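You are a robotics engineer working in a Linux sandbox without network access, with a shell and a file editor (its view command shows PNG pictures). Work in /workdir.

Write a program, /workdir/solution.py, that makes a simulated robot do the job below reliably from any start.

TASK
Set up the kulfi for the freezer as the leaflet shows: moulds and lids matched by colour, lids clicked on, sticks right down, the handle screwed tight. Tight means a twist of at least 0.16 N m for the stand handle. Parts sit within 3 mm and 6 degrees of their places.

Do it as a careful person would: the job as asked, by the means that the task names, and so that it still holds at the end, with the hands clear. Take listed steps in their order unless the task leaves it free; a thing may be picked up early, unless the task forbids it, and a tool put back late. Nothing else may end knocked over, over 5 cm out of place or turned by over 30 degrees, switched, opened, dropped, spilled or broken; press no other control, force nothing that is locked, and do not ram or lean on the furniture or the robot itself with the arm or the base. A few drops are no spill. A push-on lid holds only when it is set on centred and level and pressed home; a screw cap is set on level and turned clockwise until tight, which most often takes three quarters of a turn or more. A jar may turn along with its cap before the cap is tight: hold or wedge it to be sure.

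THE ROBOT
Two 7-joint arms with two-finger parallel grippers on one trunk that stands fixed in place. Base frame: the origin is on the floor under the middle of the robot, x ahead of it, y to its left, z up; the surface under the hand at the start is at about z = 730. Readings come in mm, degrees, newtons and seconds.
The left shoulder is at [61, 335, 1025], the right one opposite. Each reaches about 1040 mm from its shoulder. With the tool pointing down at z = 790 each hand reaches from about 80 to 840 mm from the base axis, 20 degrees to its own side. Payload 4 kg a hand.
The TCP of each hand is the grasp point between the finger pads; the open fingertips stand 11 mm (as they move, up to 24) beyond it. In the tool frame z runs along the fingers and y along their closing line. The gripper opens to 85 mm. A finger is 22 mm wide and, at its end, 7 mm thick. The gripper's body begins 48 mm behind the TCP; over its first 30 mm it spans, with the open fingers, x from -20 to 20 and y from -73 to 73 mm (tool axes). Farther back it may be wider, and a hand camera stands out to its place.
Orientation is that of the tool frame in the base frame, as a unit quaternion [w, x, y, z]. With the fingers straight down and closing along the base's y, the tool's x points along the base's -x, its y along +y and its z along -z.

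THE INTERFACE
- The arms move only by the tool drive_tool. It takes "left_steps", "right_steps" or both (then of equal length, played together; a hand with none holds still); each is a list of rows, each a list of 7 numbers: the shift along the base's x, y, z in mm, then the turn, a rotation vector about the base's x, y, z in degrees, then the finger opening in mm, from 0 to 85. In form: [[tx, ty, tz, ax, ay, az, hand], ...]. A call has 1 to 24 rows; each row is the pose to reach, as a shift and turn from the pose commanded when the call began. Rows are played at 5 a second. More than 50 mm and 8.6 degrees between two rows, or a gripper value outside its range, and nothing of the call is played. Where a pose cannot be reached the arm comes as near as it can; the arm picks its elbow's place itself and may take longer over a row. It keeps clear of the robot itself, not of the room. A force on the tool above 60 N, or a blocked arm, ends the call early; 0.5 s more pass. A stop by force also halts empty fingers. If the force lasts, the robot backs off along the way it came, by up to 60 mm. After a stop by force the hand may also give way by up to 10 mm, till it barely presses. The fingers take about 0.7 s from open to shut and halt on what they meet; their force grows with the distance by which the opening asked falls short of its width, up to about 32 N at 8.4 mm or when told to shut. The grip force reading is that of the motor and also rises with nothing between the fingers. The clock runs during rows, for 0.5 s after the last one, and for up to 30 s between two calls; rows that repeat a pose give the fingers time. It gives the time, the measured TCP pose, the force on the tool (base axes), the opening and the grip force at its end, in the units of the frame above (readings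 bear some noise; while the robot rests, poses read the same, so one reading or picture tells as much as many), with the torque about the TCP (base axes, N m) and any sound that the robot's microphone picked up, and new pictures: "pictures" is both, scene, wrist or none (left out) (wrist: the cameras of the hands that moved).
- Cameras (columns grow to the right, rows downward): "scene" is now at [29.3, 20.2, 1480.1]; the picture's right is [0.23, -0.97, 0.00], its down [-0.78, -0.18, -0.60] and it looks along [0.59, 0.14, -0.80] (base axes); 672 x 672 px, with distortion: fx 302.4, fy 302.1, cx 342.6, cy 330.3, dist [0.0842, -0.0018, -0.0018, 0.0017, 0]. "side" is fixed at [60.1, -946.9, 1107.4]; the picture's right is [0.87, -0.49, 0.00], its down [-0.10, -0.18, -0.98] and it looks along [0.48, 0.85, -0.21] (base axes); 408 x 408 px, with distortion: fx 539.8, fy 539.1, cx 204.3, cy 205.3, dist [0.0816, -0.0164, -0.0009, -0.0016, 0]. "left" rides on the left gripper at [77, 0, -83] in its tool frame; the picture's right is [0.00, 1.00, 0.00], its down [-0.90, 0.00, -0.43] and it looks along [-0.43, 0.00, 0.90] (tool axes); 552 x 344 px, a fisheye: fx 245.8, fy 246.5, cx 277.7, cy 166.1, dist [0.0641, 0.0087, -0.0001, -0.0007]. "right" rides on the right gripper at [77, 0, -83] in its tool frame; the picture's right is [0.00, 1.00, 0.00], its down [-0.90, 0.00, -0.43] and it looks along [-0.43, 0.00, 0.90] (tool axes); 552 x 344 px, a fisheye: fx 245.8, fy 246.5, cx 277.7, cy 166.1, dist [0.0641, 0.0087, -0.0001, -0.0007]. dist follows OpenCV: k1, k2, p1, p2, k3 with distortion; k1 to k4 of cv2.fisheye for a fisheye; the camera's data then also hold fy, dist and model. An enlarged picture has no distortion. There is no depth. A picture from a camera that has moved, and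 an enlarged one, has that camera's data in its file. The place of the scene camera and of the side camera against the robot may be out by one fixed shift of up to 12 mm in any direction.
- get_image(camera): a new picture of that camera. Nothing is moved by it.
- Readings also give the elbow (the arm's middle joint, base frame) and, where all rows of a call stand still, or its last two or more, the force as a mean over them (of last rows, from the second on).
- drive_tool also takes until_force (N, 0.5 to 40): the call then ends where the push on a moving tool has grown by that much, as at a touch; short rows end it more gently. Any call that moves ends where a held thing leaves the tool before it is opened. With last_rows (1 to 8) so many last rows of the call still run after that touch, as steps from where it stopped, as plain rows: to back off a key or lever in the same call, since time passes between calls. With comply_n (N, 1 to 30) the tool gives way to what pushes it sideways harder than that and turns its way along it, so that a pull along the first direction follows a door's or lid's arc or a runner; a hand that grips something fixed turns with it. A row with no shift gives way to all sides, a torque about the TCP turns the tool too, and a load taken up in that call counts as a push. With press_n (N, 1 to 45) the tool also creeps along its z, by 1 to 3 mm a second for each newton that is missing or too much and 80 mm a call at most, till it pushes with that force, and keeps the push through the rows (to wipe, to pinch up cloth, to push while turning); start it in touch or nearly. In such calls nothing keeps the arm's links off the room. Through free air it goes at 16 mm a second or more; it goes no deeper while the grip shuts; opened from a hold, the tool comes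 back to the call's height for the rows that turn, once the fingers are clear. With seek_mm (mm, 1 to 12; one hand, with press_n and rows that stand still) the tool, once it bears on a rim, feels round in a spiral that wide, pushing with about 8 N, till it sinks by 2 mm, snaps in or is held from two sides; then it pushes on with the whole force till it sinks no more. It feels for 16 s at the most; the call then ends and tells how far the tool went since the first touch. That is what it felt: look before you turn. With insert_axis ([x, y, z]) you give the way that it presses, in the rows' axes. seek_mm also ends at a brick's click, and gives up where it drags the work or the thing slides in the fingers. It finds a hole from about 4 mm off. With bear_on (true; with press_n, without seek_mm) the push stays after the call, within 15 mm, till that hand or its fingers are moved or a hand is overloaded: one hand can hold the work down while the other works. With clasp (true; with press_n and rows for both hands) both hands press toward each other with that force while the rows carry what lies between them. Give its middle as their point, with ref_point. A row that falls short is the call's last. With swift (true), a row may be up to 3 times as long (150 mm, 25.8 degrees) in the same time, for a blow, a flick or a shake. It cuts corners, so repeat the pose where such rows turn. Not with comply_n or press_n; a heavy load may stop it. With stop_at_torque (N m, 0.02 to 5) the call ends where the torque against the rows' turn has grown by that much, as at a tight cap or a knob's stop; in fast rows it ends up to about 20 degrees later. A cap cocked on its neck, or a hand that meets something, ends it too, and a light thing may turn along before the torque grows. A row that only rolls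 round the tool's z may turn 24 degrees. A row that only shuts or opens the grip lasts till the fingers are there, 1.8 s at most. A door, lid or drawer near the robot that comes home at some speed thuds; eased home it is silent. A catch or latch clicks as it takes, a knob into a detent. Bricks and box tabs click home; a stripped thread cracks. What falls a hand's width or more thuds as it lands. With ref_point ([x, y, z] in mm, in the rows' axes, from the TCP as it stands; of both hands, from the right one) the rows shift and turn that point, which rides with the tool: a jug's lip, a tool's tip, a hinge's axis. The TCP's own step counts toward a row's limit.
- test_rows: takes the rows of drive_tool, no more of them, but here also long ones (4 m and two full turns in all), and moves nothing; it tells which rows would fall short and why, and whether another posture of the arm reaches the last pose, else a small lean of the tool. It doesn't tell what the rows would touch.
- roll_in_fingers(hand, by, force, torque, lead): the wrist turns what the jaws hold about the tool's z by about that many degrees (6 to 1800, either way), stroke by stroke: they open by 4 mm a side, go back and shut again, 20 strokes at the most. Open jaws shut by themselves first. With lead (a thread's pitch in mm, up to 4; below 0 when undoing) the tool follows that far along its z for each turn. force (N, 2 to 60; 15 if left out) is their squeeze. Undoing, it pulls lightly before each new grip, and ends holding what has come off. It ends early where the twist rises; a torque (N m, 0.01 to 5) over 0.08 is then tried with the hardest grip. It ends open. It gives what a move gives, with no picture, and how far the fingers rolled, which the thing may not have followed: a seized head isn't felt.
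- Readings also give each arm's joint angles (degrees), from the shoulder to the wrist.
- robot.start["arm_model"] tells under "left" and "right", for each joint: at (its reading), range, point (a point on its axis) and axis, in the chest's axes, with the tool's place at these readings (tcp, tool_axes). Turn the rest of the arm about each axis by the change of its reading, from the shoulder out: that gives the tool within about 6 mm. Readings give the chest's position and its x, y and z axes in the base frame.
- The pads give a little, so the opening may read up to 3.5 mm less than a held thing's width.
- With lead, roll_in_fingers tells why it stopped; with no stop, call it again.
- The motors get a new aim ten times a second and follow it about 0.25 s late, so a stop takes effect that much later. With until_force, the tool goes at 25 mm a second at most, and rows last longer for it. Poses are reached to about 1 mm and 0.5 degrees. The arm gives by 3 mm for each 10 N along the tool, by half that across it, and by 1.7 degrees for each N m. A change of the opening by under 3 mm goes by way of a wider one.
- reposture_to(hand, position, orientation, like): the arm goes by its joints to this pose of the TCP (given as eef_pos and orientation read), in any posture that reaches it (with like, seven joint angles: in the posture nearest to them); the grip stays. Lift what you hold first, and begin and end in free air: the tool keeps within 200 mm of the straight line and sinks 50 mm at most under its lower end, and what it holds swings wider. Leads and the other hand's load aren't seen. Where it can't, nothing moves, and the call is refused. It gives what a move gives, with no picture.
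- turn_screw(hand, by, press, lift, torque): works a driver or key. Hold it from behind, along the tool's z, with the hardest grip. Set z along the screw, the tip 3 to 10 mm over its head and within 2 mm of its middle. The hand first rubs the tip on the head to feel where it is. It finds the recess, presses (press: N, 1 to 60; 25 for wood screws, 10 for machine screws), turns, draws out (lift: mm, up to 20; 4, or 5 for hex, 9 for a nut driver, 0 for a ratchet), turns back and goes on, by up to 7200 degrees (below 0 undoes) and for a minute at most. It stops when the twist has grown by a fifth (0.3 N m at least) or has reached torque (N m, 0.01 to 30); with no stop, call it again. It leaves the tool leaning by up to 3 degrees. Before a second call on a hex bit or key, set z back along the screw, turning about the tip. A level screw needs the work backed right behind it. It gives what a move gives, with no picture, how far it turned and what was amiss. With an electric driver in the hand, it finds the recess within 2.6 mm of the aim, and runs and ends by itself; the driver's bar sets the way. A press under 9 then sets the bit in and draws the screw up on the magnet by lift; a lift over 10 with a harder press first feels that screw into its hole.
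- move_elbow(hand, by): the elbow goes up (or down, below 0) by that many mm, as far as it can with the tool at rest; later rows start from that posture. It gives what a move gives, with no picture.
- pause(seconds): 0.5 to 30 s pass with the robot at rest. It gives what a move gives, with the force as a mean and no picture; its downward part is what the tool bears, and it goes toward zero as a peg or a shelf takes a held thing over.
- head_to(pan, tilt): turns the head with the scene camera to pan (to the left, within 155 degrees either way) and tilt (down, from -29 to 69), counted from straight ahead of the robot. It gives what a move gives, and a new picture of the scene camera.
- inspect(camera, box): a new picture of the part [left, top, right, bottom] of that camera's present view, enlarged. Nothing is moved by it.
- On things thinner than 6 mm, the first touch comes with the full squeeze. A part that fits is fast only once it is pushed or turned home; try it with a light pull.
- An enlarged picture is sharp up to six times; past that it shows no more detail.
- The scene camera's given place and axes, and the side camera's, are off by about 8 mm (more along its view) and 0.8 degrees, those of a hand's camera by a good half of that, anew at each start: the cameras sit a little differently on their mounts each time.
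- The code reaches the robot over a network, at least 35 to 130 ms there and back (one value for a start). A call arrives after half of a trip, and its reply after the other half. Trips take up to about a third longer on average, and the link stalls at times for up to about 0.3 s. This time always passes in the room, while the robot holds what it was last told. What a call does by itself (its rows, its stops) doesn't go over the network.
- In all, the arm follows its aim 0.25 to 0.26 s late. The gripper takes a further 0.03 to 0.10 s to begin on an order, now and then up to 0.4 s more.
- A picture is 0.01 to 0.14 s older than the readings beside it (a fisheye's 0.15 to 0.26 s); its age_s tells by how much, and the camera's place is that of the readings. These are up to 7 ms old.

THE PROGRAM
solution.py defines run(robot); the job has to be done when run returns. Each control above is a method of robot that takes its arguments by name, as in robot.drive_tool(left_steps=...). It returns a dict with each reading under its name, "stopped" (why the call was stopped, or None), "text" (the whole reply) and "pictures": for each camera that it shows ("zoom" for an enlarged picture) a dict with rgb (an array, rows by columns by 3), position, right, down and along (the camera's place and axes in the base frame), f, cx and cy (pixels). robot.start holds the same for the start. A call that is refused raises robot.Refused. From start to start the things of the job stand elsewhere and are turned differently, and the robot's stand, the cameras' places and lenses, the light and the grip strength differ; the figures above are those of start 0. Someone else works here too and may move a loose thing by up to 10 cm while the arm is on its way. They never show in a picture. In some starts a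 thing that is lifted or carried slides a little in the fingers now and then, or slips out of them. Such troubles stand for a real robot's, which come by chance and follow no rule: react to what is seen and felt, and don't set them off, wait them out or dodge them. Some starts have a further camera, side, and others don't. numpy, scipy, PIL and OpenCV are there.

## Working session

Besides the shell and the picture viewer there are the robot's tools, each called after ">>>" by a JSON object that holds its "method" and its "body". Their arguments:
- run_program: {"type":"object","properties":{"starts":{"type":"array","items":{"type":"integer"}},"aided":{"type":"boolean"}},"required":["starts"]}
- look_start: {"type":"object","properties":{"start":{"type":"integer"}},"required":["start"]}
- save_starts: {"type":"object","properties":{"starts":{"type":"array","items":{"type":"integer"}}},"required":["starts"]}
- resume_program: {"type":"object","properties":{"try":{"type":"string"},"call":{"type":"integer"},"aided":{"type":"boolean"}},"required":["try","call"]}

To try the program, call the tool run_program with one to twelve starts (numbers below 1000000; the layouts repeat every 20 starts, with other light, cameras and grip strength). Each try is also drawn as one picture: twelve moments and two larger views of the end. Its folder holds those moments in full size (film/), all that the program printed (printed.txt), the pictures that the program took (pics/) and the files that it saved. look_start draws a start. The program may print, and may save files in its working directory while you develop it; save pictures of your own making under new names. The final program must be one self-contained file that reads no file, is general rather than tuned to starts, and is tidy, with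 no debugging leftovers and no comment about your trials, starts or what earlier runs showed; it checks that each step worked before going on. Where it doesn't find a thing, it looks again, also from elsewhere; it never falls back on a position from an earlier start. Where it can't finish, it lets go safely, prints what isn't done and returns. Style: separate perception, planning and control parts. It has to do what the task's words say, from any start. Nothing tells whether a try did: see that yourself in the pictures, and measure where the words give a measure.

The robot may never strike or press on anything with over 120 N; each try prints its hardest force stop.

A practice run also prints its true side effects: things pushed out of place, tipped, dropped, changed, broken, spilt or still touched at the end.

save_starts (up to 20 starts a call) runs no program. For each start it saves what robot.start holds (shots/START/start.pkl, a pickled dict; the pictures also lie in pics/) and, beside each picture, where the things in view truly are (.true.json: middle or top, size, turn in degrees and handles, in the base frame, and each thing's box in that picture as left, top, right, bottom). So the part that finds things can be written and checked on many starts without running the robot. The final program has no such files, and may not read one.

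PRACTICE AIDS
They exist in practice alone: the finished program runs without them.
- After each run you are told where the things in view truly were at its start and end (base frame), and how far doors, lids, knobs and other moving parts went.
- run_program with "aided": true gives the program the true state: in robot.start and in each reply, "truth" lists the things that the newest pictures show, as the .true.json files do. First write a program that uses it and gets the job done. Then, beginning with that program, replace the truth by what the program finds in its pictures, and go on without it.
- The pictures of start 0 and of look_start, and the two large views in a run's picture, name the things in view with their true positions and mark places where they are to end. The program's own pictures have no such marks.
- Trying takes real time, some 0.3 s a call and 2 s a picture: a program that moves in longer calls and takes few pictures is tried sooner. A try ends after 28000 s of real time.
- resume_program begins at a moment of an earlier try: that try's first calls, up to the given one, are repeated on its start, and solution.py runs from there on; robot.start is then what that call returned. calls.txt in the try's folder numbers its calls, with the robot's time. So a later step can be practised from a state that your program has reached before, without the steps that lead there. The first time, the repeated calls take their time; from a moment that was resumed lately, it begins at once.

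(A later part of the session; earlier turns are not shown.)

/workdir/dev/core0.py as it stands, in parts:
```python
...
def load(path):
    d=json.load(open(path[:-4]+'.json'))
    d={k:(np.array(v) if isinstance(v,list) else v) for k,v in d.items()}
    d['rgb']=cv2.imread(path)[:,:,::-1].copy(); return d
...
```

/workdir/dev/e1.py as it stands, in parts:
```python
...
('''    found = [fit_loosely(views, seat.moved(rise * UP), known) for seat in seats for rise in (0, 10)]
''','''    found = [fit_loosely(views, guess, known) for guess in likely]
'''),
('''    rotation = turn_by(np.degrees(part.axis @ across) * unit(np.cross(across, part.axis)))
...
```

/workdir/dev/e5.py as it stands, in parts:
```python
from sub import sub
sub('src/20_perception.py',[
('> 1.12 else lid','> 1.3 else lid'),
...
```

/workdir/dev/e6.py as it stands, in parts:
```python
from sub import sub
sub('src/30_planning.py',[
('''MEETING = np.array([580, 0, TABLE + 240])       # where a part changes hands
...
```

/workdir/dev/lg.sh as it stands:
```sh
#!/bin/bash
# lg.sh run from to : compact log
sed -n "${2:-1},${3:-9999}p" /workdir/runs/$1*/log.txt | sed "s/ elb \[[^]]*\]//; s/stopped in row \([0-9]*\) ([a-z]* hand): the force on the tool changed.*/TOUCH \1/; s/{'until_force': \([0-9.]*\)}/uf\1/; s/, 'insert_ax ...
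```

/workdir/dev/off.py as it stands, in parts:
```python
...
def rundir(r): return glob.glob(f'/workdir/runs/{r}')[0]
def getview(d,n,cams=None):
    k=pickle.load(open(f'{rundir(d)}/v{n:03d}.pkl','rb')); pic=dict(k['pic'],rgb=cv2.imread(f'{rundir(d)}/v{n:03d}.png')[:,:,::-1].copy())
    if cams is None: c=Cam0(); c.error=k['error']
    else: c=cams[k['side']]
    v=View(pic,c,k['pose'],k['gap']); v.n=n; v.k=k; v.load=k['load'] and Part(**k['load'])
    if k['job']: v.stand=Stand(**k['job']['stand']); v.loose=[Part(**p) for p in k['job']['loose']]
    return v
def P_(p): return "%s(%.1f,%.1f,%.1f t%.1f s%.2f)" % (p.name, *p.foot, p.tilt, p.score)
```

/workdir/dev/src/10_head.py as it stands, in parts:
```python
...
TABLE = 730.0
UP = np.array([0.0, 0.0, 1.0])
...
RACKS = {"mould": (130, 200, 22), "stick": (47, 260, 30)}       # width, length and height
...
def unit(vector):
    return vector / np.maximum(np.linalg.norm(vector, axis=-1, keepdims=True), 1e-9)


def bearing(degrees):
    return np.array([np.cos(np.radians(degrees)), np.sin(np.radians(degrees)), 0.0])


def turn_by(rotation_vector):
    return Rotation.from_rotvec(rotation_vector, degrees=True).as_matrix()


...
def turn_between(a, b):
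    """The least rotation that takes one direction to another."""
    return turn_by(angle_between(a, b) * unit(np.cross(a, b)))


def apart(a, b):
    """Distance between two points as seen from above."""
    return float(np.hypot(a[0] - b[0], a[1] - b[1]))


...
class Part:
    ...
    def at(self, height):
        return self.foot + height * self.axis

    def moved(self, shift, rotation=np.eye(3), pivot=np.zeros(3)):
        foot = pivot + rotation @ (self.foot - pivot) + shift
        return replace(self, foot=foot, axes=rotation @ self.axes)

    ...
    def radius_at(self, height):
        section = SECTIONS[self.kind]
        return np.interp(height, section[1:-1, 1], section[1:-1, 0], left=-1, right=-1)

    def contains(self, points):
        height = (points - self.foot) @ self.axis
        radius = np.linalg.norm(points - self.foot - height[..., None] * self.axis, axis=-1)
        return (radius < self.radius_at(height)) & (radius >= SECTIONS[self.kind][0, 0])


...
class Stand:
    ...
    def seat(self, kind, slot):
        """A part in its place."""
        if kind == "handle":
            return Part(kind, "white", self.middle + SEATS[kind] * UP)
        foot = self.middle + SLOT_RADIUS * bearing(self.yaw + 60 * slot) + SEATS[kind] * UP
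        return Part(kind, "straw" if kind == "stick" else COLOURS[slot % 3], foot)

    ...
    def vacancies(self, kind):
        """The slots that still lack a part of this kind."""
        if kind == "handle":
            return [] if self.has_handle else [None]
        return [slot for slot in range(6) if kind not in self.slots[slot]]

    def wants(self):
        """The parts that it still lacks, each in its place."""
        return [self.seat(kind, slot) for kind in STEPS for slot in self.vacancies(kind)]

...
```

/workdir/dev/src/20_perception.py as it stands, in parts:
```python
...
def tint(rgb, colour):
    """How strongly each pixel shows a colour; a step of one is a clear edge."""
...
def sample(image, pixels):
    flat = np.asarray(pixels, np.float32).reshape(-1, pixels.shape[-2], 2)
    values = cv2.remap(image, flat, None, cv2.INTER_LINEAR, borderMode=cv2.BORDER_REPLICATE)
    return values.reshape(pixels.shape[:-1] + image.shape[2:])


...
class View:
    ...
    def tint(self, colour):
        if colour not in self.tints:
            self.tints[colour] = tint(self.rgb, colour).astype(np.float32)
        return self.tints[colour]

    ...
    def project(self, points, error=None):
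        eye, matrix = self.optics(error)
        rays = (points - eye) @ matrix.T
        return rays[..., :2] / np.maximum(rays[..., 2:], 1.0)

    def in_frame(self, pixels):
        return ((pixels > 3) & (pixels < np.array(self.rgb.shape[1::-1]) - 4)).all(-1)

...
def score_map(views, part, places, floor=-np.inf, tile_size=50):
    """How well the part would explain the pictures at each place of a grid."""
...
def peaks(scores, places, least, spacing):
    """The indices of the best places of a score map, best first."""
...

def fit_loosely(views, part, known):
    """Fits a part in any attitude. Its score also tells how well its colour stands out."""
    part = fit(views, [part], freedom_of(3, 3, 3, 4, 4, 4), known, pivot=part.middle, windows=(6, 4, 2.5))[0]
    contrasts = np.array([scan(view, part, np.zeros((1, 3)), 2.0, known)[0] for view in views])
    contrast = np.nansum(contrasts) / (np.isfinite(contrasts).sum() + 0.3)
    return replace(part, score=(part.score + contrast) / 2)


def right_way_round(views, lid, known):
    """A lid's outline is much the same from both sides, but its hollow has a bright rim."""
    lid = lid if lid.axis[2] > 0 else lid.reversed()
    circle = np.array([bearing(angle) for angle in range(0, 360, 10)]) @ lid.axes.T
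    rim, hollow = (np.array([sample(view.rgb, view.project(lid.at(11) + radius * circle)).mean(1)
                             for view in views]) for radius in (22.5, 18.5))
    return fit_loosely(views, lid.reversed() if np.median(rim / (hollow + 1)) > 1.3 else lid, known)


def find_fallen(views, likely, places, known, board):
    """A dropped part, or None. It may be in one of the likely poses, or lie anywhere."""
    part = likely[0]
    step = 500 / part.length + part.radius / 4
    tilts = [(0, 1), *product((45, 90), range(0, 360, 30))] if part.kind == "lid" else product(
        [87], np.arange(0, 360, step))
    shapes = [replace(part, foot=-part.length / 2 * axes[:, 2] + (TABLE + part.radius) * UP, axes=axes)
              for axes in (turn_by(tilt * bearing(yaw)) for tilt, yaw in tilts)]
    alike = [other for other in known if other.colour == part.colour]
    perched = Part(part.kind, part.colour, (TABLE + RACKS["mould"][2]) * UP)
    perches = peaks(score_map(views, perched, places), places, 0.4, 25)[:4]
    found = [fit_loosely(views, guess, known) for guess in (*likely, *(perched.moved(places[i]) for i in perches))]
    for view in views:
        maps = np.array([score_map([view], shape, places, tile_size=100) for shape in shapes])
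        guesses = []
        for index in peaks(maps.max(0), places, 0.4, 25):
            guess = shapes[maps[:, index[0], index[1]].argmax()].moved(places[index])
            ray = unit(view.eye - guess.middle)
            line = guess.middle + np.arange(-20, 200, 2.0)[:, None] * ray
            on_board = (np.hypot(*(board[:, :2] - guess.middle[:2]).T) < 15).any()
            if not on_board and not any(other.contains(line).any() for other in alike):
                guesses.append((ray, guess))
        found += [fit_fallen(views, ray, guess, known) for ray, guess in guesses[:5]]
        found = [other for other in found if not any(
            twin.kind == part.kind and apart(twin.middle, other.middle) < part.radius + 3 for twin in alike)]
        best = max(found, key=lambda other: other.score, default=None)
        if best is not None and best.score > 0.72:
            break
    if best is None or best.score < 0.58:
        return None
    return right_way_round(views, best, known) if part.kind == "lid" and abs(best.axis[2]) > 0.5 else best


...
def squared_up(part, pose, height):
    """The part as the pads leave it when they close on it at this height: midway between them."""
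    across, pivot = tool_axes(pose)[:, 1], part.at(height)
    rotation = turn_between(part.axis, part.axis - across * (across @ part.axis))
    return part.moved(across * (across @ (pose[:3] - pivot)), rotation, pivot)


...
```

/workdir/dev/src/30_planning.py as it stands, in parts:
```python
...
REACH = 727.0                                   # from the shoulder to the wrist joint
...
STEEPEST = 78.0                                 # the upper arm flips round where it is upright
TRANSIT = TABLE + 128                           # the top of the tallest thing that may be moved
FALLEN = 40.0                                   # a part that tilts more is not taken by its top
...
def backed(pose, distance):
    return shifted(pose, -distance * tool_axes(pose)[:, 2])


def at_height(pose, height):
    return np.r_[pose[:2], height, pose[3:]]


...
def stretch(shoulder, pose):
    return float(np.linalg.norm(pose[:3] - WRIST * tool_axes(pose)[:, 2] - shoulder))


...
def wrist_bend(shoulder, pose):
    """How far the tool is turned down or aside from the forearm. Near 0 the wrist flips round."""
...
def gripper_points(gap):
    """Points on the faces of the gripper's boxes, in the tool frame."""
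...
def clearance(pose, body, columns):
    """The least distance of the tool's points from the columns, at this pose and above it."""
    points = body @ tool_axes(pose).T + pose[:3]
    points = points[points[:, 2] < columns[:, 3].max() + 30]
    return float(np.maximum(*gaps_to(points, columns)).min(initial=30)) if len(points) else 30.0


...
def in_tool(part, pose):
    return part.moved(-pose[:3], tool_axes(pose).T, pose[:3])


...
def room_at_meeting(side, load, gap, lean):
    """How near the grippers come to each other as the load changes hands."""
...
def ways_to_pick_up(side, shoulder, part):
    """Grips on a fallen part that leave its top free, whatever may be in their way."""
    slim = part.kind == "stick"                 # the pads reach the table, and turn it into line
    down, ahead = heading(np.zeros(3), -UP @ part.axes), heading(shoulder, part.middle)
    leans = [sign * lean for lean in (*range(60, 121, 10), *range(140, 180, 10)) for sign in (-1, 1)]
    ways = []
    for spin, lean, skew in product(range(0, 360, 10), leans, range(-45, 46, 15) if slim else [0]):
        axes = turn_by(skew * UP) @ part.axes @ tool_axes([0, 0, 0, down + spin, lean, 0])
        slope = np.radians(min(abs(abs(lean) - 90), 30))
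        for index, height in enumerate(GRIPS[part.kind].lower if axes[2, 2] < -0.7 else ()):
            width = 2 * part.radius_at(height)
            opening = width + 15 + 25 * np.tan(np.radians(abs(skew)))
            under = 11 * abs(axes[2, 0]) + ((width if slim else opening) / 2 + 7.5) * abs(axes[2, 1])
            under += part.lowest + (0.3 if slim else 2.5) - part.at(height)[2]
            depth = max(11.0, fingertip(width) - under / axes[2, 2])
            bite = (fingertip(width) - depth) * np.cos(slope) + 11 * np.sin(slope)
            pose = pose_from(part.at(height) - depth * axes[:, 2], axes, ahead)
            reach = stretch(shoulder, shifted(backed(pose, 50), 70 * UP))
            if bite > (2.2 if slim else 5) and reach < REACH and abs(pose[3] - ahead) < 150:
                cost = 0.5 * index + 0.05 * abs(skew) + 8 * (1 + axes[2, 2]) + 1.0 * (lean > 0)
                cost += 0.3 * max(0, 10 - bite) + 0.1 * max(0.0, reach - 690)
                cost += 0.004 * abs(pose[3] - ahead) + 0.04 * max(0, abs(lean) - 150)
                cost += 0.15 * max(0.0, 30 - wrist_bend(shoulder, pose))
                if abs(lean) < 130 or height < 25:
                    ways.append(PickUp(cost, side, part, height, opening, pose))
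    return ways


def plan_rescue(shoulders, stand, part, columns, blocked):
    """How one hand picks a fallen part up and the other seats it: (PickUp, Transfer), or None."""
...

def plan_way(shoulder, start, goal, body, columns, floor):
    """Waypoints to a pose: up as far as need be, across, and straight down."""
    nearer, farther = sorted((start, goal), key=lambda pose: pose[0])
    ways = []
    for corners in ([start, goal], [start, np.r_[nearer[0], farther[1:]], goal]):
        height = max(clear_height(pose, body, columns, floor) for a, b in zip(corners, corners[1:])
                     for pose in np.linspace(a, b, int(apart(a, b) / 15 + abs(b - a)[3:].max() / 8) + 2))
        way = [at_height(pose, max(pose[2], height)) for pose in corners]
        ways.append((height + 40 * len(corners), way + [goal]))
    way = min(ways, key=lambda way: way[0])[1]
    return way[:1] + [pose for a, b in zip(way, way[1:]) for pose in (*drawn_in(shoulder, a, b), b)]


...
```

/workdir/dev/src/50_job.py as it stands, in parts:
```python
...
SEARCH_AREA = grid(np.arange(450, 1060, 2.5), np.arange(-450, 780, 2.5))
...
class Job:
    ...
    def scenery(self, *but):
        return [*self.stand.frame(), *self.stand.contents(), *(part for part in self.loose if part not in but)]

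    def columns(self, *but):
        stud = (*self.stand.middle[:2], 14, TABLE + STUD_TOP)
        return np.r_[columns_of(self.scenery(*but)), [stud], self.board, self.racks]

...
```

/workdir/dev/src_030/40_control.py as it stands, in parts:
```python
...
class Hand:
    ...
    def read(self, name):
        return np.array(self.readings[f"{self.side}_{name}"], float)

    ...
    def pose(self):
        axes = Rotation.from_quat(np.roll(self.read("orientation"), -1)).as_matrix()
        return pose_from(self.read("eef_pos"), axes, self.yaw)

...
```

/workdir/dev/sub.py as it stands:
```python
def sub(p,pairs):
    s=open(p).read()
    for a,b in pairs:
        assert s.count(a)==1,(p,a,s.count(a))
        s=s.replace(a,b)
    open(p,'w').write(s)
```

```bash
cd /workdir/dev; for s in 3 4 6 7; do echo == $s; grep -A40 "RESCUE" ../runs/031_start$s/log.txt | awk '/RESCUE/{p=1} p{print} /!!/{p=0}' | sed "s/stopped in row \([0-9]*\) ([a-z]* hand): the force on the tool changed.*/TOUCH \1/; s/{'until_force': \([0-9.]*\)}/uf\1/;s/  */ /g" | grep -v ">>\|<<" | cut -c1-250; done
```

```text
== 3
 184.5 RESCUE ('left', 'h', 30, 'open', 46, array([636.7, 272.6, 783.2, -91.7, -5.7, 10. ]), 'cost', np.float64(1.9), 'axis(tool)', array([-1., -0., -0.]), 'slot', 0, 'lean', 15) 2 s
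 190.4 drive l 8 -> [628.3 267.6 832.6 -91.7 -5.5 10. ] miss [-0.5 0.4 -0.4] gap 46.4 F [ 0.2 -0.4 0.6] Tz 0.04 elb [10 41 1 88 8 41 76]
 192.6 drive l 5 uf5 -> [635.1 272.3 791.5 -91.7 -5.4 10. ] miss [ 0.2 -0.5 -0.5] gap 46.4 F [0. 0.6 0.3] Tz 0.02 elb [10 46 1 88 9 36 76]
 194.4 drive l 6 uf3 -> [636.5 274.2 782.8 -91.7 -5.9 9.9] miss [ 0.2 -1.6 0.4] gap 46.4 F [ 0.2 -0.3 0.9] Tz 0.01 elb [10 47 1 88 9 35 75]
 195.6 drive l 1 -> [636.5 274. 782.8 -91.7 -5.9 9.7] miss [ 0.1 -0.9 0.3] gap 33.7 F [-0.1 0.7 0.1] Tz 0.02 elb [10 47 2 88 9 35 75]
 195.6 TRUTH call 64 green mould(640,289,798 y-20 t85)
 197.3 drive l 5 -> [636.7 274.2 812.3 -91.5 -5.9 9.8] miss [-0.1 -1.1 0.8] gap 33.7 F [ 0.6 0.5 -1.5] Tz 0.01 elb [10 44 2 87 8 39 77]
 197.3 TRUTH call 65 green mould(554,158,926 y45 t64)
 202.6 drive l 24 -> [573.1 160.5 933.7 15.9 -27.1 11.8] miss [ 5.2 -43.2 3.5] gap 33.7 F [ 0.2 -0.1 -1.1] Tz 0.03 elb [ 14 63 -9 28 2 117 -32] left hand out of reach, approached as far as the arm can: row 20 (row 20: joint 6 at its end (1 is at the 
 202.6 !! hand_over Trouble the left hand was stopped: out of reach
 282.1 RESCUE ('left', 'h', 20, 'open', 44, array([637.7, 258.4, 779.4, -91.7, -16.2, 0. ]), 'cost', np.float64(1.7), 'axis(tool)', array([-0.98, 0. , 0.17]), 'slot', 0, 'lean', 15) 1 s
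 287.8 drive l 9 -> [637.8 245.4 828.8 -91.5 -16. 0. ] miss [-0.5 -0.9 -1.4] gap 43.9 F [0.8 0.1 0.7] Tz -0.04 elb [ 5 54 -23 68 36 70 55]
 290.2 drive l 5 uf5 -> [637.4 256.6 786.6 -91.9 -16. -0. ] miss [ 0.3 -0.4 0.4] gap 43.9 F [0.2 0.4 0.4] Tz -0.05 elb [ 4 56 -21 71 37 64 54]
 292.0 drive l 6 uf3 -> [638. 258.7 778.5 -91.9 -16. -0. ] miss [-0.3 -0.3 0.9] gap 43.9 F [ 0.7 -1.3 -0.5] Tz 0.0 elb [ 4 57 -21 71 37 63 54]
 293.2 drive l 1 -> [638.1 258.7 778.9 -91.9 -16. -0. ] miss [-0.3 -0.2 0.2] gap 30.7 F [ 0.2 -0.2 0.7] Tz 0.03 elb [ 4 57 -21 71 37 63 54]
 293.2 TRUTH call 95 green mould(639,287,800 y-22 t84)
 294.7 drive l 5 -> [638. 259. 809.7 -92. -16.3 0. ] miss [-0.2 -0.5 -0.6] gap 30.7 F [-0.2 0.5 -0.8] Tz 0.03 elb [ 4 54 -22 70 36 67 55]
 294.7 TRUTH call 96 green mould(527,171,923 y27 t68)
 299.4 drive l 24 -> [556.7 173.2 924.7 8.2 -32.8 7.4] miss [ 11.7 -37.1 3.7] gap 30.7 F [-0.1 -0.2 -0.8] Tz -0.02 elb [ 11 64 -12 31 3 117 -25] left hand out of reach, approached as far as the arm can: row 20 (row 20: joint 6 at its end (1 is at the
 299.4 !! hand_over Trouble the left hand was stopped: out of reach
== 4
 190.8 RESCUE ('left', 'h', 40, 'open', 48, array([771.1, 449.9, 763.1, -85.5, -15.8, 10.3]), 'cost', np.float64(1.4), 'axis(tool)', array([-0.98, -0. , 0.17]), 'slot', 0, 'lean', 30) 1 s
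 197.2 drive l 11 -> [762.1 436. 810.5 -85.4 -15.9 10.5] miss [ 1.1 -0.2 -0.1] gap 48.6 F [-0.2 0. -0.3] Tz 0.01 elb [-4 60 -8 53 27 58 75]
 199.5 drive l 5 uf5 -> [769.1 447.9 769.1 -85.4 -15.9 10.5] miss [ 0.8 -0.3 1.5] gap 48.6 F [0.5 0.6 0.1] Tz 0.01 elb [-5 65 -7 52 28 55 75]
 201.4 drive l 6 uf3 -> [770.9 449.8 763.6 -85.4 -15.9 10.5] miss [ 0.2 0.1 -0.5] gap 48.6 F [-0.1 -0.8 -0.3] Tz 0.02 elb [-5 65 -7 51 28 55 75]
 202.7 drive l 1 -> [770.8 449.8 763.6 -85.4 -15.9 10.5] miss [ 0.3 0. -0.4] gap 35.3 F [ 0.1 -0.2 -0.4] Tz 0.0 elb [-5 65 -7 51 28 55 75]
 202.7 TRUTH call 63 green mould(774,459,777 y1 t85)
 204.3 drive l 5 -> [771. 449.2 793.5 -85.4 -15.8 10.5] miss [ 0.1 0.6 -0.3] gap 35.3 F [ 0.1 -0.3 -0.2] Tz 0.0 elb [-5 63 -8 50 27 58 76]
 204.3 TRUTH call 64 green mould(518,250,928 y100 t67)
 209.5 drive l 24 -> [533.5 249.2 941.1 23.6 -32.8 19.7] miss [ 21.3 -57.2 2.4] gap 35.3 F [ 0.2 0.1 -1.2] Tz -0.01 elb [ 8 59 -2 41 2 117 -28] left hand out of reach, approached as far as the arm can: row 21 (row 21: joint 6 at its end (1 is at the 
 209.5 !! hand_over Trouble the left hand was stopped: out of reach
 292.1 RESCUE ('left', 'h', 20, 'open', 44, array([771.6, 434.8, 761.5, -89.3, 3.9, 10. ]), 'cost', np.float64(2.0), 'axis(tool)', array([-0.98, -0. , -0.17]), 'slot', 0, 'lean', 30) 1 s
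 296.9 drive l 7 -> [763.2 439.5 811.3 -89.4 3.7 10.1] miss [-0.3 -1.5 -0.7] gap 44.3 F [0. 0.7 0.6] Tz -0.02 elb [-14 61 -8 50 2 59 99]
 299.3 drive l 5 uf5 -> [770. 434.4 768.4 -89.4 3.7 10.1] miss [0.2 0.9 0.9] gap 44.3 F [ 0. -0.3 -0.5] Tz 0.02 elb [-13 65 -8 49 2 56 98]
 301.1 drive l 6 uf3 -> [769.9 433.4 760.5 -89.4 3.7 10.1] miss [1.7 1.4 1. ] gap 44.3 F [-0.5 1. -0.4] Tz 0.0 elb [-13 65 -8 49 2 55 98]
 301.1 TRUTH call 93 green mould(772,458,747 y0 t85)
 302.2 drive l 1 -> [770.2 433.5 762.1 -89.4 3.9 9.8] miss [ 0.9 0.9 -0.9] gap 31.2 F [ 0.5 -0.9 2.6] Tz 0.0 elb [-13 66 -8 49 2 56 98]
 304.0 drive l 5 -> [772.4 434.2 791.1 -89.3 3.7 10. ] miss [-1.3 0.2 0.1] gap 10.3 F [-0.7 0.2 -0.1] Tz -0.02 elb [-13 64 -8 47 2 59 98]
 304.0 !! pick_up Trouble the green mould slipped out of the left hand
== 6
 183.6 RESCUE ('left', 'h', 30, 'open', 46, array([ 727.6, 435. , 757.6, -102.7, -9.8, -0. ]), 'cost', np.float64(1.1), 'axis(tool)', array([-1., 0., -0.]), 'slot', 0, 'lean', 20) 1 s
 189.6 drive l 11 -> [ 725.7 426. 807.9 -102.6 -9.9 -0. ] miss [ 0. 0.8 -1. ] gap 46.1 F [-0.3 0.2 0.5] Tz -0.03 elb [-7 60 -9 52 19 65 98]
 191.8 drive l 5 uf5 -> [ 727.1 433.9 764.4 -102.6 -9.8 0.1] miss [ 0.2 -0.2 1.1] gap 46.1 F [ 0.5 -1. -0.2] Tz 0.01 elb [-8 64 -8 53 19 61 97]
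 193.6 drive l 6 uf3 -> [ 727. 434.7 757.6 -102.6 -9.8 0.1] miss [0.6 0.3 0. ] gap 46.1 F [-0.4 -0.4 -0.2] Tz 0.02 elb [-8 64 -8 53 19 61 97]
 195.1 drive l 1 -> [ 726.9 434.7 757.5 -102.6 -9.8 0.1] miss [0.5 0.2 0.1] gap 33.5 F [ 0. -0.9 0.8] Tz -0.02 elb [-8 64 -8 53 19 61 97]
 195.1 TRUTH call 64 green mould(731,452,777 y-10 t85)
 196.7 drive l 5 -> [ 727. 435.5 787.7 -102.6 -9.7 0.1] miss [ 0.4 -0.6 -0.1] gap 33.5 F [-0.4 0.5 -0.6] Tz 0.03 elb [-8 62 -9 52 19 64 98]
 196.7 TRUTH call 65 green mould(561,205,926 y119 t65)
 202.4 drive l 24 -> [579.6 210.1 930.3 21.6 -29.7 10.6] miss [ 1.7 -11. 0. ] gap 33.5 F [ 0.9 -0.8 -1.7] Tz -0.03 elb [ 8 63 -5 29 -1 117 -31] left hand out of reach, approached as far as the arm can: row 24 (row 24: joint 6 at its end (1 is at the 
 202.4 !! hand_over Trouble the left hand was stopped: out of reach
 284.1 RESCUE ('left', 'h', 40, 'open', 48, array([ 725.6, 451.4, 757.9, -105. , -18.4, 0. ]), 'cost', np.float64(0.9), 'axis(tool)', array([-0.98, -0. , 0.17]), 'slot', 0, 'lean', 20) 1 s
 289.7 drive l 13 -> [ 720.3 435.7 806.8 -104.9 -18.5 0.1] miss [ 1.2 0.5 -1.4] gap 48.0 F [ 0. -0.4 -0.1] Tz -0.01 elb [ -5 58 -10 59 31 60 90]
 292.0 drive l 5 uf5 -> [ 725.9 450.6 764.6 -104.9 -18.5 -0. ] miss [-1. -1.6 0.9] gap 48.0 F [-0.3 0.1 0.5] Tz 0.02 elb [ -6 62 -10 58 31 57 90]
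 293.8 drive l 6 uf3 -> [ 725.5 451.6 757.2 -104.9 -18.5 -0. ] miss [ 0.1 -0.2 0.7] gap 48.0 F [ 0.5 -0.6 0.7] Tz 0.0 elb [-6 63 -9 58 32 56 90]
 294.8 drive l 1 -> [ 726.3 451.5 758.9 -105. -18.4 0. ] miss [-0.7 -0. -1.2] gap 34.6 F [1.3 0.3 1.8] Tz 0.01 elb [-6 63 -9 58 32 56 90]
 294.8 TRUTH call 95 green mould(728,460,776 y-13 t85)
 296.4 drive l 5 -> [ 725.9 452.6 788.9 -105. -18.4 0. ] miss [-0.3 -1.1 -1.2] gap 34.6 F [-0.1 0. -0.2] Tz 0.0 elb [ -7 60 -10 58 31 59 91]
 296.4 TRUTH call 96 green mould(539,247,925 y99 t68)
 301.7 drive l 24 -> [549.5 246. 935.3 8.6 -34.7 10.7] miss [ 9.5 -39.8 3.8] gap 34.6 F [ 0. -0.2 -0.9] Tz 0.0 elb [ 10 60 1 37 -1 118 -14] left hand out of reach, approached as far as the arm can: row 22 (row 22: joint 6 at its end (1 is at the shou
 301.7 !! hand_over Trouble the left hand was stopped: out of reach
== 7
 182.4 RESCUE ('left', 'h', 30, 'open', 46, array([ 727.2, 383.7, 756.9, -105.3, -5.7, -0. ]), 'cost', np.float64(1.0), 'axis(tool)', array([-1., -0., -0.]), 'slot', 0, 'lean', 15) 1 s
 189.3 drive l 12 -> [ 726. 379.6 807.1 -105.3 -5.5 -0.1] miss [-0.1 -0.7 -0.5] gap 46.2 F [-0.4 0.7 0.3] Tz 0.01 elb [ -5 61 -10 50 15 67 100]
 191.6 drive l 5 uf5 -> [ 726.9 383.2 765. -105.3 -5.5 -0.2] miss [ 0.1 -0.3 -0.2] gap 46.2 F [-0.1 0.4 -0.4] Tz 0.01 elb [ -5 64 -9 51 15 63 100]
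 193.4 drive l 6 uf3 -> [ 727.6 383. 757.7 -105.3 -5.5 -0.1] miss [-0.4 0.7 -0.8] gap 46.2 F [-0.3 0.5 0. ] Tz 0.02 elb [-5 65 -9 51 16 63 99]
 194.4 drive l 1 -> [ 727.5 383. 757.7 -105.3 -5.5 -0.2] miss [-0.2 0.5 -0.6] gap 32.9 F [-0.2 -0.5 0.7] Tz 0.03 elb [-5 65 -9 51 16 63 99]
 194.4 TRUTH call 64 green mould(732,399,776 y178 t85)
 196.0 drive l 5 -> [ 727.6 383.1 787.2 -105.3 -5.4 -0.1] miss [-0.3 0.4 -0.1] gap 32.9 F [ 0. -0.5 -0.7] Tz 0.0 elb [ -6 62 -10 50 15 66 100]
 196.0 TRUTH call 65 green mould(727,383,774 y67 t180)
 198.3 drive l 24 -> [710.2 361.5 919.2 -92.6 -8. 0.8] miss [-122. -196.7 12.7] gap 0.0 F [-0.6 -0.7 0.9] Tz 0.01 elb [-2 53 -7 47 14 79 87] stopped in row 8 (left hand): the held thing left the tool; the commanded pose is now the measured one
 198.3 !! hand_over Trouble the green mould slipped out of the left hand
```

```bash
cd /workdir/dev; W=230 ./lg.sh 031_start7 | grep -A60 "!! hand_over" | grep -v ">>\|LOOK\|fit \[" | grep -A30 "FALLEN" | cut -c1-220 | grep -v "drive . [12][0-9] .*gap 8[45]"; cat > t21.py <<'EOF'
exec(open('off.py').read())
import re
sh={'left':np.array([61,335,1025.]),'right':np.array([61,-335,1025.])}
class J(Job):
    def __init__(s): pass
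for run in sys.argv[1:]:
    L=open(rundir(run)+'/log.txt').read()
    for m in re.finditer(r"FALLEN \[(\d+), \d+, (\d+)\] \('(\w* ?\w+)\([^)]*\)', array\(\[(.*?)\]\), array\(\[(.*?)\]\)",L):
        v=getview(run,int(m.group(2))); j=J(); j.stand=v.stand; j.board=v.k['job']['board']; j.racks=v.k['job'].get('racks',np.zeros((0,4)))
        mid,ax=np.array(eval(m.group(4))),unit(np.array(eval(m.group(5))))
        name=m.group(3).split(); p=Part(name[-1],name[0] if len(name)>1 else {'stick':'straw','handle':'white'}[name[0]],mid,turn_between(UP,unit(ax+1e-4))); p=p.moved(-p.length/2*p.axis)
        j.loose=[q for q in v.loose if apart(q.middle,mid)>25 or q.kind!=p.kind]+[p]
        r=plan_rescue(sh,j.stand,p,j.columns(p),[])
        if r is None: print(run,P_(p),None); continue
        w=r[0]; load=in_tool(squared_up(w.part,w.pose,w.height),w.pose)
        print(run,P_(p),'h',w.height,w.pose.round(),'cost %.1f'%w.cost,'room %.0f'%min(clearance(backed(w.pose,d),gripper_points(w.opening),j.columns(p)[j.columns(p)[:,3]>p.lowest+3]) for d in (0,25,50)),'between %.0f'%room_at_meeting(w.side,load,2*p.radius_at(w.height),r[1].lean),'bend %.0f %.0f'%(wrist_bend(sh[w.side],w.pose),wrist_bend(sh[w.side],at_height(w.pose,930))),load.axis)
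EOF
python3 t21.py 031_start3 031_start4 031_start6 031_start7 030_start39 028_start31
```

```text
 224.5 FALLEN [28, 25, 27, 26, 24, 23] None 100 s
 224.5 << survey stand [689.6 89.18 730. ] -90.9 board 269 green lid(655.4,-240.0,729.7 t0.0 s0.94) green lid(821.9,-251.4,729.8 t0.0 s0.94) orange lid(622.6,-167.1,730.3 t0.0 s0.96) orange lid(755.0,-162.8,730.1 t0.0 s0
 261.6 drive l 13 -> [723.6 238.5 864.2 -8. 14.9 0.1] miss [-0.1 0.9 1.1] gap 58.5 F [-0.7 0. -0.7] Tz 0.01
 264.4 drive l 7 uf6 -> [724.4 239.8 818.4 -8. 14.9 0.1] miss [-0.6 -0.6 0.7] gap 58.5 F [-0.5 0.2 0.4] Tz 0.0
 266.1 drive l 1 -> [724.3 240. 818.4 -8.4 15. 0.2] miss [-0.3 -0.6 0.5] gap 40.6 F [-0.7 1.3 0.4] Tz 0.0
 266.1 << grasp 
 266.1 TRUTH call 87 orange mould(725,240,810 y17 t0)
 267.9 drive l 6 -> [724.1 240.6 854.3 -8.3 15. 0.1] miss [-0.1 -1.2 -0.4] gap 40.6 F [ 0.5 0.7 -0.1] Tz 0.0
 267.9 << pick 
 267.9 TRUTH call 88 orange mould(703,321,747 y132 t85)
 270.3 drive l 13 -> [606. 148.9 962.2 -19.1 15.2 -0.4] miss [-13.2 -11.4 -15.1] gap 0.1 F [-0.2 -1.3 0.8] Tz 0.06 heard: thud stopped in row 9 (left hand): the held thing left the tool
 270.3 !! sight Trouble the orange mould slipped out of the left hand
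 270.3 !! put_in Trouble the orange mould slipped out of the left hand
 271.3 drive l 1 -> [607.3 150.5 962.4 -19. 15.2 -0.3] miss [-1.3 -1.6 -0.2] gap 11.8 F [-0.8 -1.1 0.1] Tz 0.04
 272.5 drive l 3 -> [ 598.7 156.4 1001.7 -19. 15.2 -0.3] miss [-1.2 -2.3 -0.7] gap 11.8 F [0.2 0.3 0.1] Tz 0.02
 275.4 drive l 11 -> [ 479.3 431.1 1059.7 0.2 -0.1 0.1] miss [ 0.7 -1.1 0.3] gap 11.8 F [ 0.1 -0.4 -0.2] Tz 0.01
 275.4 << clear_hands 
 275.4 real 535.5471773147583
031_start3 green mould(638.7,244.2,764.1 t84.2 s0.00) h 30 [637. 273. 783. -92.  -6.  10.] cost 1.9 room 5 between 21 bend 40 61 [-1. -0.  0.]
031_start3 green mould(637.2,242.4,763.8 t83.7 s0.00) h 30 [638. 271. 778. -92.  -6.  -0.] cost 0.9 room 5 between 20 bend 58 77 [-1. -0. -0.]
031_start4 green mould(775.8,414.9,743.1 t84.2 s0.00) h 40 [771. 450. 763. -85. -16.  10.] cost 1.4 room 14 between 21 bend 64 84 [-0.98 -0.    0.17]
031_start4 green mould(775.3,413.8,742.9 t84.2 s0.00) h 40 [771. 449. 763. -86. -16.  10.] cost 1.4 room 14 between 21 bend 63 84 [-0.98  0.    0.17]
031_start6 green mould(721.3,408.0,741.7 t80.2 s0.00) h 30 [ 727.  435.  758. -103.  -10.    0.] cost 1.1 room 10 between 21 bend 66 88 [-1.  0. -0.]
031_start6 green mould(716.1,416.6,741.5 t81.4 s0.00) h 30 [ 723.  444.  757. -105.   -9.    0.] cost 1.1 room 10 between 21 bend 64 86 [-1. -0. -0.]
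031_start7 green mould(719.8,355.9,742.7 t84.3 s0.00) h 30 [ 727.  384.  757. -105.   -6.    0.] cost 1.0 room 13 between 20 bend 65 87 [-1. -0. -0.]
030_start39 pink mould(772.3,596.3,743.0 t83.7 s0.00) h 40 [786. 567. 763. 116. -26. -11.] cost 2.4 room 30 between 28 bend 74 95 [-0.94 -0.    0.34]
028_start31 green mould(755.3,341.9,743.4 t85.4 s0.00) h 40 [776. 311. 757. -56.  15.  -0.] cost 1.5 room 26 between 18 bend 66 88 [ 0.98 -0.    0.17]
```

```bash
cd /workdir/dev; cat > /tmp/t.py <<'EOF'
exec(open('off.py').read())
import re
sh={'l':np.array([61,335,1025.]),'r':np.array([61,-335,1025.])}
R=[]
for f in glob.glob('/workdir/runs/0[23][0-9]_*/log.txt'):
    for m in re.finditer(r'drive (.) .*?-> \[(.*?)\].*? elb \[(.*?)\]',open(f).read()):
        p=np.array(m.group(2).split(),float); j=np.array(m.group(3).split(),float)
        if len(p)==6: R.append((wrist_bend(sh[m.group(1)],p),j[5],p))
b=np.array([r[:2] for r in R])
for lo in range(60,140,10):
    k=(b[:,0]>=lo)&(b[:,0]<lo+10)
    if k.any(): print(lo,k.sum(),np.percentile(b[k,1]-b[k,0],[0,10,50,90,100]), b[k,1].max())
for r in R:
    if r[1]>104: print(round(r[0]),r[1],r[2].round())
s=pickle.load(open('/workdir/shots/7/start.pkl','rb')); print(s['arm_model']['left']['range'])
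EOF
python3 /tmp/t.py | awk '!s[$0]++' | head -40
```

```text
Traceback (most recent call last):
  File "/tmp/t.py", line 8, in <module>
    if len(p)==6: R.append((wrist_bend(sh[m.group(1)],p),j[5],p))
                                                         ~^^^
IndexError: index 5 is out of bounds for axis 0 with size 3
```

```bash
cd /workdir/dev; sed -i 's/if len(p)==6:/if len(p)==6 and len(j)==7:/' /tmp/t.py; python3 /tmp/t.py | awk '!s[$0]++' | head -40
```

```text
60 913 [-145.79   -8.53   -2.76    1.83    9.62] 76.0
70 513 [-183.19   -7.19   -0.33    3.06   10.47] 90.0
80 600 [-190.78  -10.4    -1.6     1.04    9.91] 91.0
90 162 [-196.84   -7.81   -3.62   -1.41    1.08] 97.0
100 24 [-206.57  -42.13   -4.69   -2.42   -0.14] 108.0
110 6 [-56.73 -47.5   -5.4   -0.41  -0.28] 118.0
120 4 [-34.   -25.23  -4.57  -3.62  -3.3 ] 117.0
130 1 [-45.03 -45.03 -45.03 -45.03 -45.03] 85.0
122 117.0 [580. 210. 930.  22. -30.  11.]
118 118.0 [550. 246. 935.   9. -35.  11.]
111 108.0 [ 585.   40. 1120.    0.    8.   -0.]
114 106.0 [710. 556. 915.  84. -20.  -6.]
118 117.0 [534. 249. 941.  24. -33.  20.]
109 108.0 [ 586. -104.  940.    1.  -18.   -8.]
120 117.0 [573. 160. 934.  16. -27.  12.]
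121 117.0 [557. 173. 925.   8. -33.   7.]
[[-175.0, 175.0], [-126.0, 126.0], [-175.0, 175.0], [2.0, 145.0], [-175.0, 175.0], [-117.0, 117.0], [-175.0, 175.0]]
```

```bash
cd /workdir/dev; cat > /tmp/p.py <<'EOF'
from sub import sub
sub('src/30_planning.py',[("""TRANSIT = TABLE""","""MOST_BEND = 110.0                               # of the wrist, a little short of its end
TRANSIT = TABLE"""),
('''def plan_way(shoulder, start, goal, body, columns, floor):
    """Waypoints to a pose: up as far as need be, across, and straight down."""
    nearer, farther = sorted((start, goal), key=lambda pose: pose[0])
    ways = []
    for corners in ([start, goal], [start, np.r_[nearer[0], farther[1:]], goal]):
''','''def strain(shoulder, corners):
    """How much a way at carrying height would overbend the wrist, and overstretch the arm."""
    poses = [at_height(pose, max(pose[2], TRANSIT + 70))
             for a, b in zip(corners, corners[1:]) for pose in np.linspace(a, b, 10)]
    return np.maximum(0, [(wrist_bend(shoulder, pose) - MOST_BEND, (stretch(shoulder, pose) - REACH) / 3)
                          for pose in poses]).sum(0)


def plan_way(shoulder, start, goal, body, columns, floor):
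    """Waypoints to a pose: up as far as need be, across, and straight down."""
    nearer, farther = sorted((start, goal), key=lambda pose: pose[0])
    routes, ways = [[start, goal], [start, np.r_[nearer[0], farther[1:]], goal]], []
    if max(strain(shoulder, route)[0] for route in routes) > 0:
        upright = [[start, np.r_[pose[:4], 0, 0], goal] for pose in np.linspace(start, goal, 7)]
        routes = [min(routes + upright, key=lambda route: strain(shoulder, route).sum())]
    for corners in routes:
'''),
("""                if abs(lean) < 130 or height < 25:
""","""                cost += 0.5 * max(0.0, wrist_bend(shoulder, at_height(pose, TRANSIT + 70)) - MOST_BEND + 5)
                if abs(lean) < 130 or height < 45:
"""),
("cost += 0.3 * max(0, 10 - bite)","cost += (0.3 if slim else 0.6) * max(0, 10 - bite)")])
sub('src/20_perception.py',[('''    tilts = [(0, 1), *product((45, 90), range(0, 360, 30))] if part.kind == "lid" else product(
        [87], np.arange(0, 360, step))
    shapes = [replace(part, foot=-part.length / 2 * axes[:, 2] + (TABLE + part.radius) * UP, axes=axes)
              for axes in (turn_by(tilt * bearing(yaw)) for tilt, yaw in tilts)]
''','''    tilts = product((45, 90), range(0, 360, 30)) if part.kind == "lid" else product([87], np.arange(0, 360, step))
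    ends = {"lid": [0], "stick": []}.get(part.kind, [0, 180])
    shapes = [replace(part, foot=-part.length / 2 * axes[:, 2], axes=axes)
              for axes in (turn_by(tilt * bearing(yaw)) for tilt, yaw in (*tilts, *product(ends, [0])))]
    shapes = [shape.moved((TABLE + (10 if shape.tilt % 180 < 1 else 0) - shape.lowest) * UP) for shape in shapes]
'''),
('''    perched = Part(part.kind, part.colour, (TABLE + RACKS["mould"][2]) * UP)
    perches = peaks(score_map(views, perched, places), places, 0.4, 25)[:4]
    found = [fit_loosely(views, guess, known) for guess in (*likely, *(perched.moved(places[i]) for i in perches))]
''','''    found = [fit_loosely(views, guess, known) for guess in likely]
''')])
EOF
PYTHONPATH=. python3 /tmp/p.py; cat > t22.py <<'EOF'
# find_fallen on a survey: run first-view kind colour
exec(open('off.py').read())
class J(Job):
    def __init__(s): pass
for a in sys.argv[1:]:
    run,n,kind,colour=a.split(','); n=int(n)
    vs=[getview(run,k) for k in range(n,n+6)]; v=getview(run,n+6); j=J(); j.stand=v.stand; j.loose=[p for p in v.loose if not(p.stray and p.kind==kind and p.colour==colour)]; j.board=v.k['job']['board']
    like=[replace(j.stand.seat(kind,j.stand.vacancies(kind)[0]),colour=colour)]; t=time.time()
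    p=find_fallen(sorted(vs,key=lambda w:apart(w.pose,j.stand.middle)),like,SEARCH_AREA,j.scenery(),j.board); print(a,p and (P_(p),p.middle),round(time.time()-t),flush=True)
EOF
export OMP_NUM_THREADS=1; python3 t22.py 031_start7,23,mould,green 030_start39,30,mould,pink 026_start2,25,lid,green & python3 t22.py 029_start9,23,mould,green 029_start11,23,mould,orange 027_start5,18,lid,orange; wait; grep -h "FALLEN" ../runs/026*/log.txt | cut -c1-150
```

```text
029_start9,23,mould,green ('green mould(665.3,457.4,751.5 t0.1 s0.89)', array([665.32, 457.52, 795.48])) 13
029_start11,23,mould,orange ('orange mould(621.5,272.6,764.3 t83.7 s0.84)', array([623.56, 316.24, 769.16])) 15
031_start7,23,mould,green ('green mould(725.5,383.1,818.7 t179.6 s0.95)', array([725.82, 383.19, 774.74])) 28
027_start5,18,lid,orange ('orange lid(748.3,44.1,775.6 t7.8 s0.94)', array([748.73,  45.28, 785.02])) 12
030_start39,30,mould,pink ('pink mould(771.7,596.7,744.1 t84.9 s0.89)', array([793.91, 558.87, 748.03])) 27
026_start2,25,lid,green ('green lid(666.5,-1.6,736.2 t31.9 s0.89)', array([661.84,  -3.48, 744.28])) 6
 136.4    FALLEN [16, 19, 15, 18, 17, 14] None 54 s
 307.0    FALLEN [31, 32, 33] ('green lid(663.8,-2.9,738.8 t7.6 s0.85)', array([662.6,  -2.6, 748.3]), array([-0.13,  0.03,  0.99])) 3 s
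 427.0    FALLEN [44, 41, 43, 42, 40, 39] ('green lid(667.2,-2.1,747.3 t157.7 s0.79)', array([668.5,   1.3, 738.5]), array([ 0.14,  0.35, -0.93])) 12 
 472.4    FALLEN [45, 46, 47] ('green lid(669.6,0.7,740.7 t23.6 s0.92)', array([667.9,  -2.7, 749.4]), array([-0.18, -0.36,  0.92])) 2 s
 578.1    FALLEN [64, 63, 67, 66, 62, 65] ('green lid(643.0,-37.9,750.0 t162.1 s0.96)', array([640.5, -39.4, 740.9]), array([-0.26, -0.16, -0.95])) 14
 620.9    FALLEN [68, 69, 70] ('green lid(642.1,-36.5,749.2 t162.0 s0.95)', array([640.8, -39.1, 740.2]), array([-0.15, -0.27, -0.95])) 2 s
 137.7    FALLEN [15, 16, 14, 19, 18, 17] ('green mould(598.9,394.9,779.9 t111.0 s0.95)', array([605.9, 354.5, 764.1]), array([ 0.16, -0.92, -0.36])) 
 183.1    FALLEN [20, 21, 22] ('green mould(599.1,394.1,783.1 t112.7 s0.79)', array([606. , 354.1, 766.2]), array([ 0.16, -0.91, -0.39])) 2 s
 223.0    FALLEN [25, 24, 28, 23, 27, 26] ('green mould(611.7,383.0,770.7 t104.7 s0.89)', array([609.9, 340.5, 759.5]), array([-0.04, -0.97, -0.25])) 
 269.1    FALLEN [29, 30, 31] ('green mould(611.9,382.6,775.2 t107.1 s0.77)', array([610. , 340.6, 762.2]), array([-0.04, -0.95, -0.29])) 4 s
 442.7    FALLEN [43, 44, 45] ('orange lid(741.3,142.3,738.8 t1.7 s0.93)', array([741.5, 142.5, 748.3]), array([0.02, 0.02, 1.  ])) 2 s
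```

```bash
cd /workdir/dev; cat > /tmp/t.py <<'EOF'
exec(open('off.py').read())
class J(Job):
    def __init__(s): pass
for a in sys.argv[1:]:
    run,n,kind=a.split(','); n=int(n)
    vs=[getview(run,k) for k in range(n,n+6)]; v=getview(run,n+6); j=J(); j.stand=v.stand; j.loose=v.loose; j.board=v.k['job']['board']
    vs=sorted(vs,key=lambda w:apart(w.pose,j.stand.middle))
    wanted=[p for p in j.stand.wants() if p.kind==kind]
    for colour in sorted({p.colour for p in wanted}):
        like=[replace(seat.moved(rise*UP),colour=colour) for seat in wanted for rise in (0,10)]
        f=max((fit_loosely(vs,g,j.scenery()) for g in like),key=lambda p:p.score); t=time.time()
        p=find_fallen(vs,like[:1],SEARCH_AREA,j.scenery(),j.board)
        print(a,colour,'likely',P_(f),'| any',p and P_(p),round(time.time()-t),flush=True)
EOF
export OMP_NUM_THREADS=1; timeout 570 python3 /tmp/t.py 030_start37,26,lid 030_start33,61,stick 030_start33,61,handle & timeout 570 python3 /tmp/t.py 030_start38,28,lid 028_start31,14,mould; wait
```

```text
030_start38,28,lid green likely green lid(710.0,145.1,806.1 t7.7 s0.53) | any None 28
030_start37,26,lid green likely green lid(688.8,201.7,801.9 t2.8 s0.66) | any green lid(688.6,75.3,786.2 t118.1 s0.70) 35
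030_start37,26,lid orange likely orange lid(635.3,171.2,806.5 t5.7 s0.78) | any orange lid(640.0,171.7,795.1 t81.1 s0.77) 26
030_start38,28,lid orange likely orange lid(662.9,241.5,804.5 t6.0 s0.72) | any orange lid(663.4,241.3,803.1 t13.2 s0.76) 46
030_start37,26,lid pink likely pink lid(743.4,171.9,807.1 t8.9 s0.62) | any None 33
030_start38,28,lid pink likely pink lid(770.6,232.3,808.3 t9.1 s0.70) | any None 30
028_start31,14,mould green likely green mould(727.2,199.5,731.5 t4.8 s0.39) | any green mould(678.5,-187.5,813.2 t176.8 s0.67) 72
028_start31,14,mould orange likely orange mould(664.4,183.8,734.2 t3.4 s0.40) | any None 78
030_start33,61,stick straw likely stick(739.2,110.8,759.5 t3.0 s0.26) | any None 187
028_start31,14,mould pink likely pink mould(775.7,159.5,730.0 t5.5 s0.36) | any None 75
030_start33,61,handle white likely handle(694.1,139.3,782.7 t2.4 s0.25) | any None 132
```

```bash
cd /workdir/dev; cat > /tmp/p.py <<'EOF'
from sub import sub
sub('src/20_perception.py',[('''        found = [other for other in found if not any(
            twin.kind == part.kind and apart(twin.middle, other.middle) < part.radius + 3 for twin in alike)]
''','''        found = [guess for guess in found if not any(mistaken_for(guess, other) for other in alike)]
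'''),
('''def find_fallen(''','''def mistaken_for(guess, known):
    """Whether a guess has been fitted to a part that is already known."""
    if guess.kind == known.kind and apart(guess.middle, known.middle) < guess.radius + 3:
        return True
    return known.contains(np.array([guess.at(share * guess.length) for share in (0.65, 0.9)])).any()


def find_fallen('''),
('''    contrast = np.nansum(contrasts) / (np.isfinite(contrasts).sum() + 0.3)
''','''    contrast = np.nansum(contrasts) / (np.isfinite(contrasts).sum() + 0.3)
    if part.kind == "lid":                      # unlike a mould's top, it is coloured all over
        face = [view.project(circle_on(part, 14, 11)) for view in views]
        levels = [sample(view.tint(part.colour), pixels)[view.in_frame(pixels)] for view, pixels in zip(views, face)]
        contrast *= np.clip(np.r_[(*levels, 1)] / 0.8 - 0.5, 0, 1).mean()
'''),
('''    circle = np.array([bearing(angle) for angle in range(0, 360, 10)]) @ lid.axes.T
    rim, hollow = (np.array([sample(view.rgb, view.project(lid.at(11) + radius * circle)).mean(1)
                             for view in views]) for radius in (22.5, 18.5))
''','''    rim, hollow = (np.array([sample(view.rgb, view.project(circle_on(lid, radius, 11))).mean(1)
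                             for view in views]) for radius in (22.5, 18.5))
'''),
('''def fit_loosely(''','''def circle_on(part, radius, height):
    return part.at(height) + radius * np.array([bearing(angle) for angle in range(0, 360, 10)]) @ part.axes.T


def fit_loosely(''')])
EOF
PYTHONPATH=. python3 /tmp/p.py; cat > /tmp/t.py <<'EOF'
exec(open('off.py').read())
for run,n in (('030_start37',26),('030_start38',28),('030_start33',36),('030_start39',30),('029_start9',36)):
    vs=[getview(run,k) for k in range(n,n+6)]; v=getview(run,n+6)
    out=[]
    for p in [q for q in v.loose if q.kind=='lid']+[v.stand.seat('lid',k) for k in range(6) if v.stand.slots[k]==['mould']]:
        face=[w.project(circle_on(p,14,11)) for w in vs]
        out.append('%s%s %.2f'%(p.colour[0],'*'*int(p.foot[2]>800),np.median(np.concatenate([sample(w.tint(p.colour),px)[w.in_frame(px)] for w,px in zip(vs,face)]))))
    print(run,*out)
EOF
python3 /tmp/t.py
```

```text
030_start37 g 2.35 g 2.25 o 2.59 o 2.84 p 1.88 p 1.95 g* 0.30 o* 0.94 p* 0.17 g* 0.31 o* 0.90 p* 0.16
030_start38 g 2.20 o 2.95 o 2.76 p 2.05 p 1.95 o* 1.04 p* 0.23 g* 0.25 o* 1.08 p* 0.23
030_start33 g 2.05 g* 0.39
030_start39 g 2.20 g 2.36 o 2.99 o 2.89 p 1.98 p 1.93 g* 0.32 o* 1.14 p* 0.15 g* 0.35 o* 1.16
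029_start9 g 2.30 g 2.05 p 1.99 p 1.91
```

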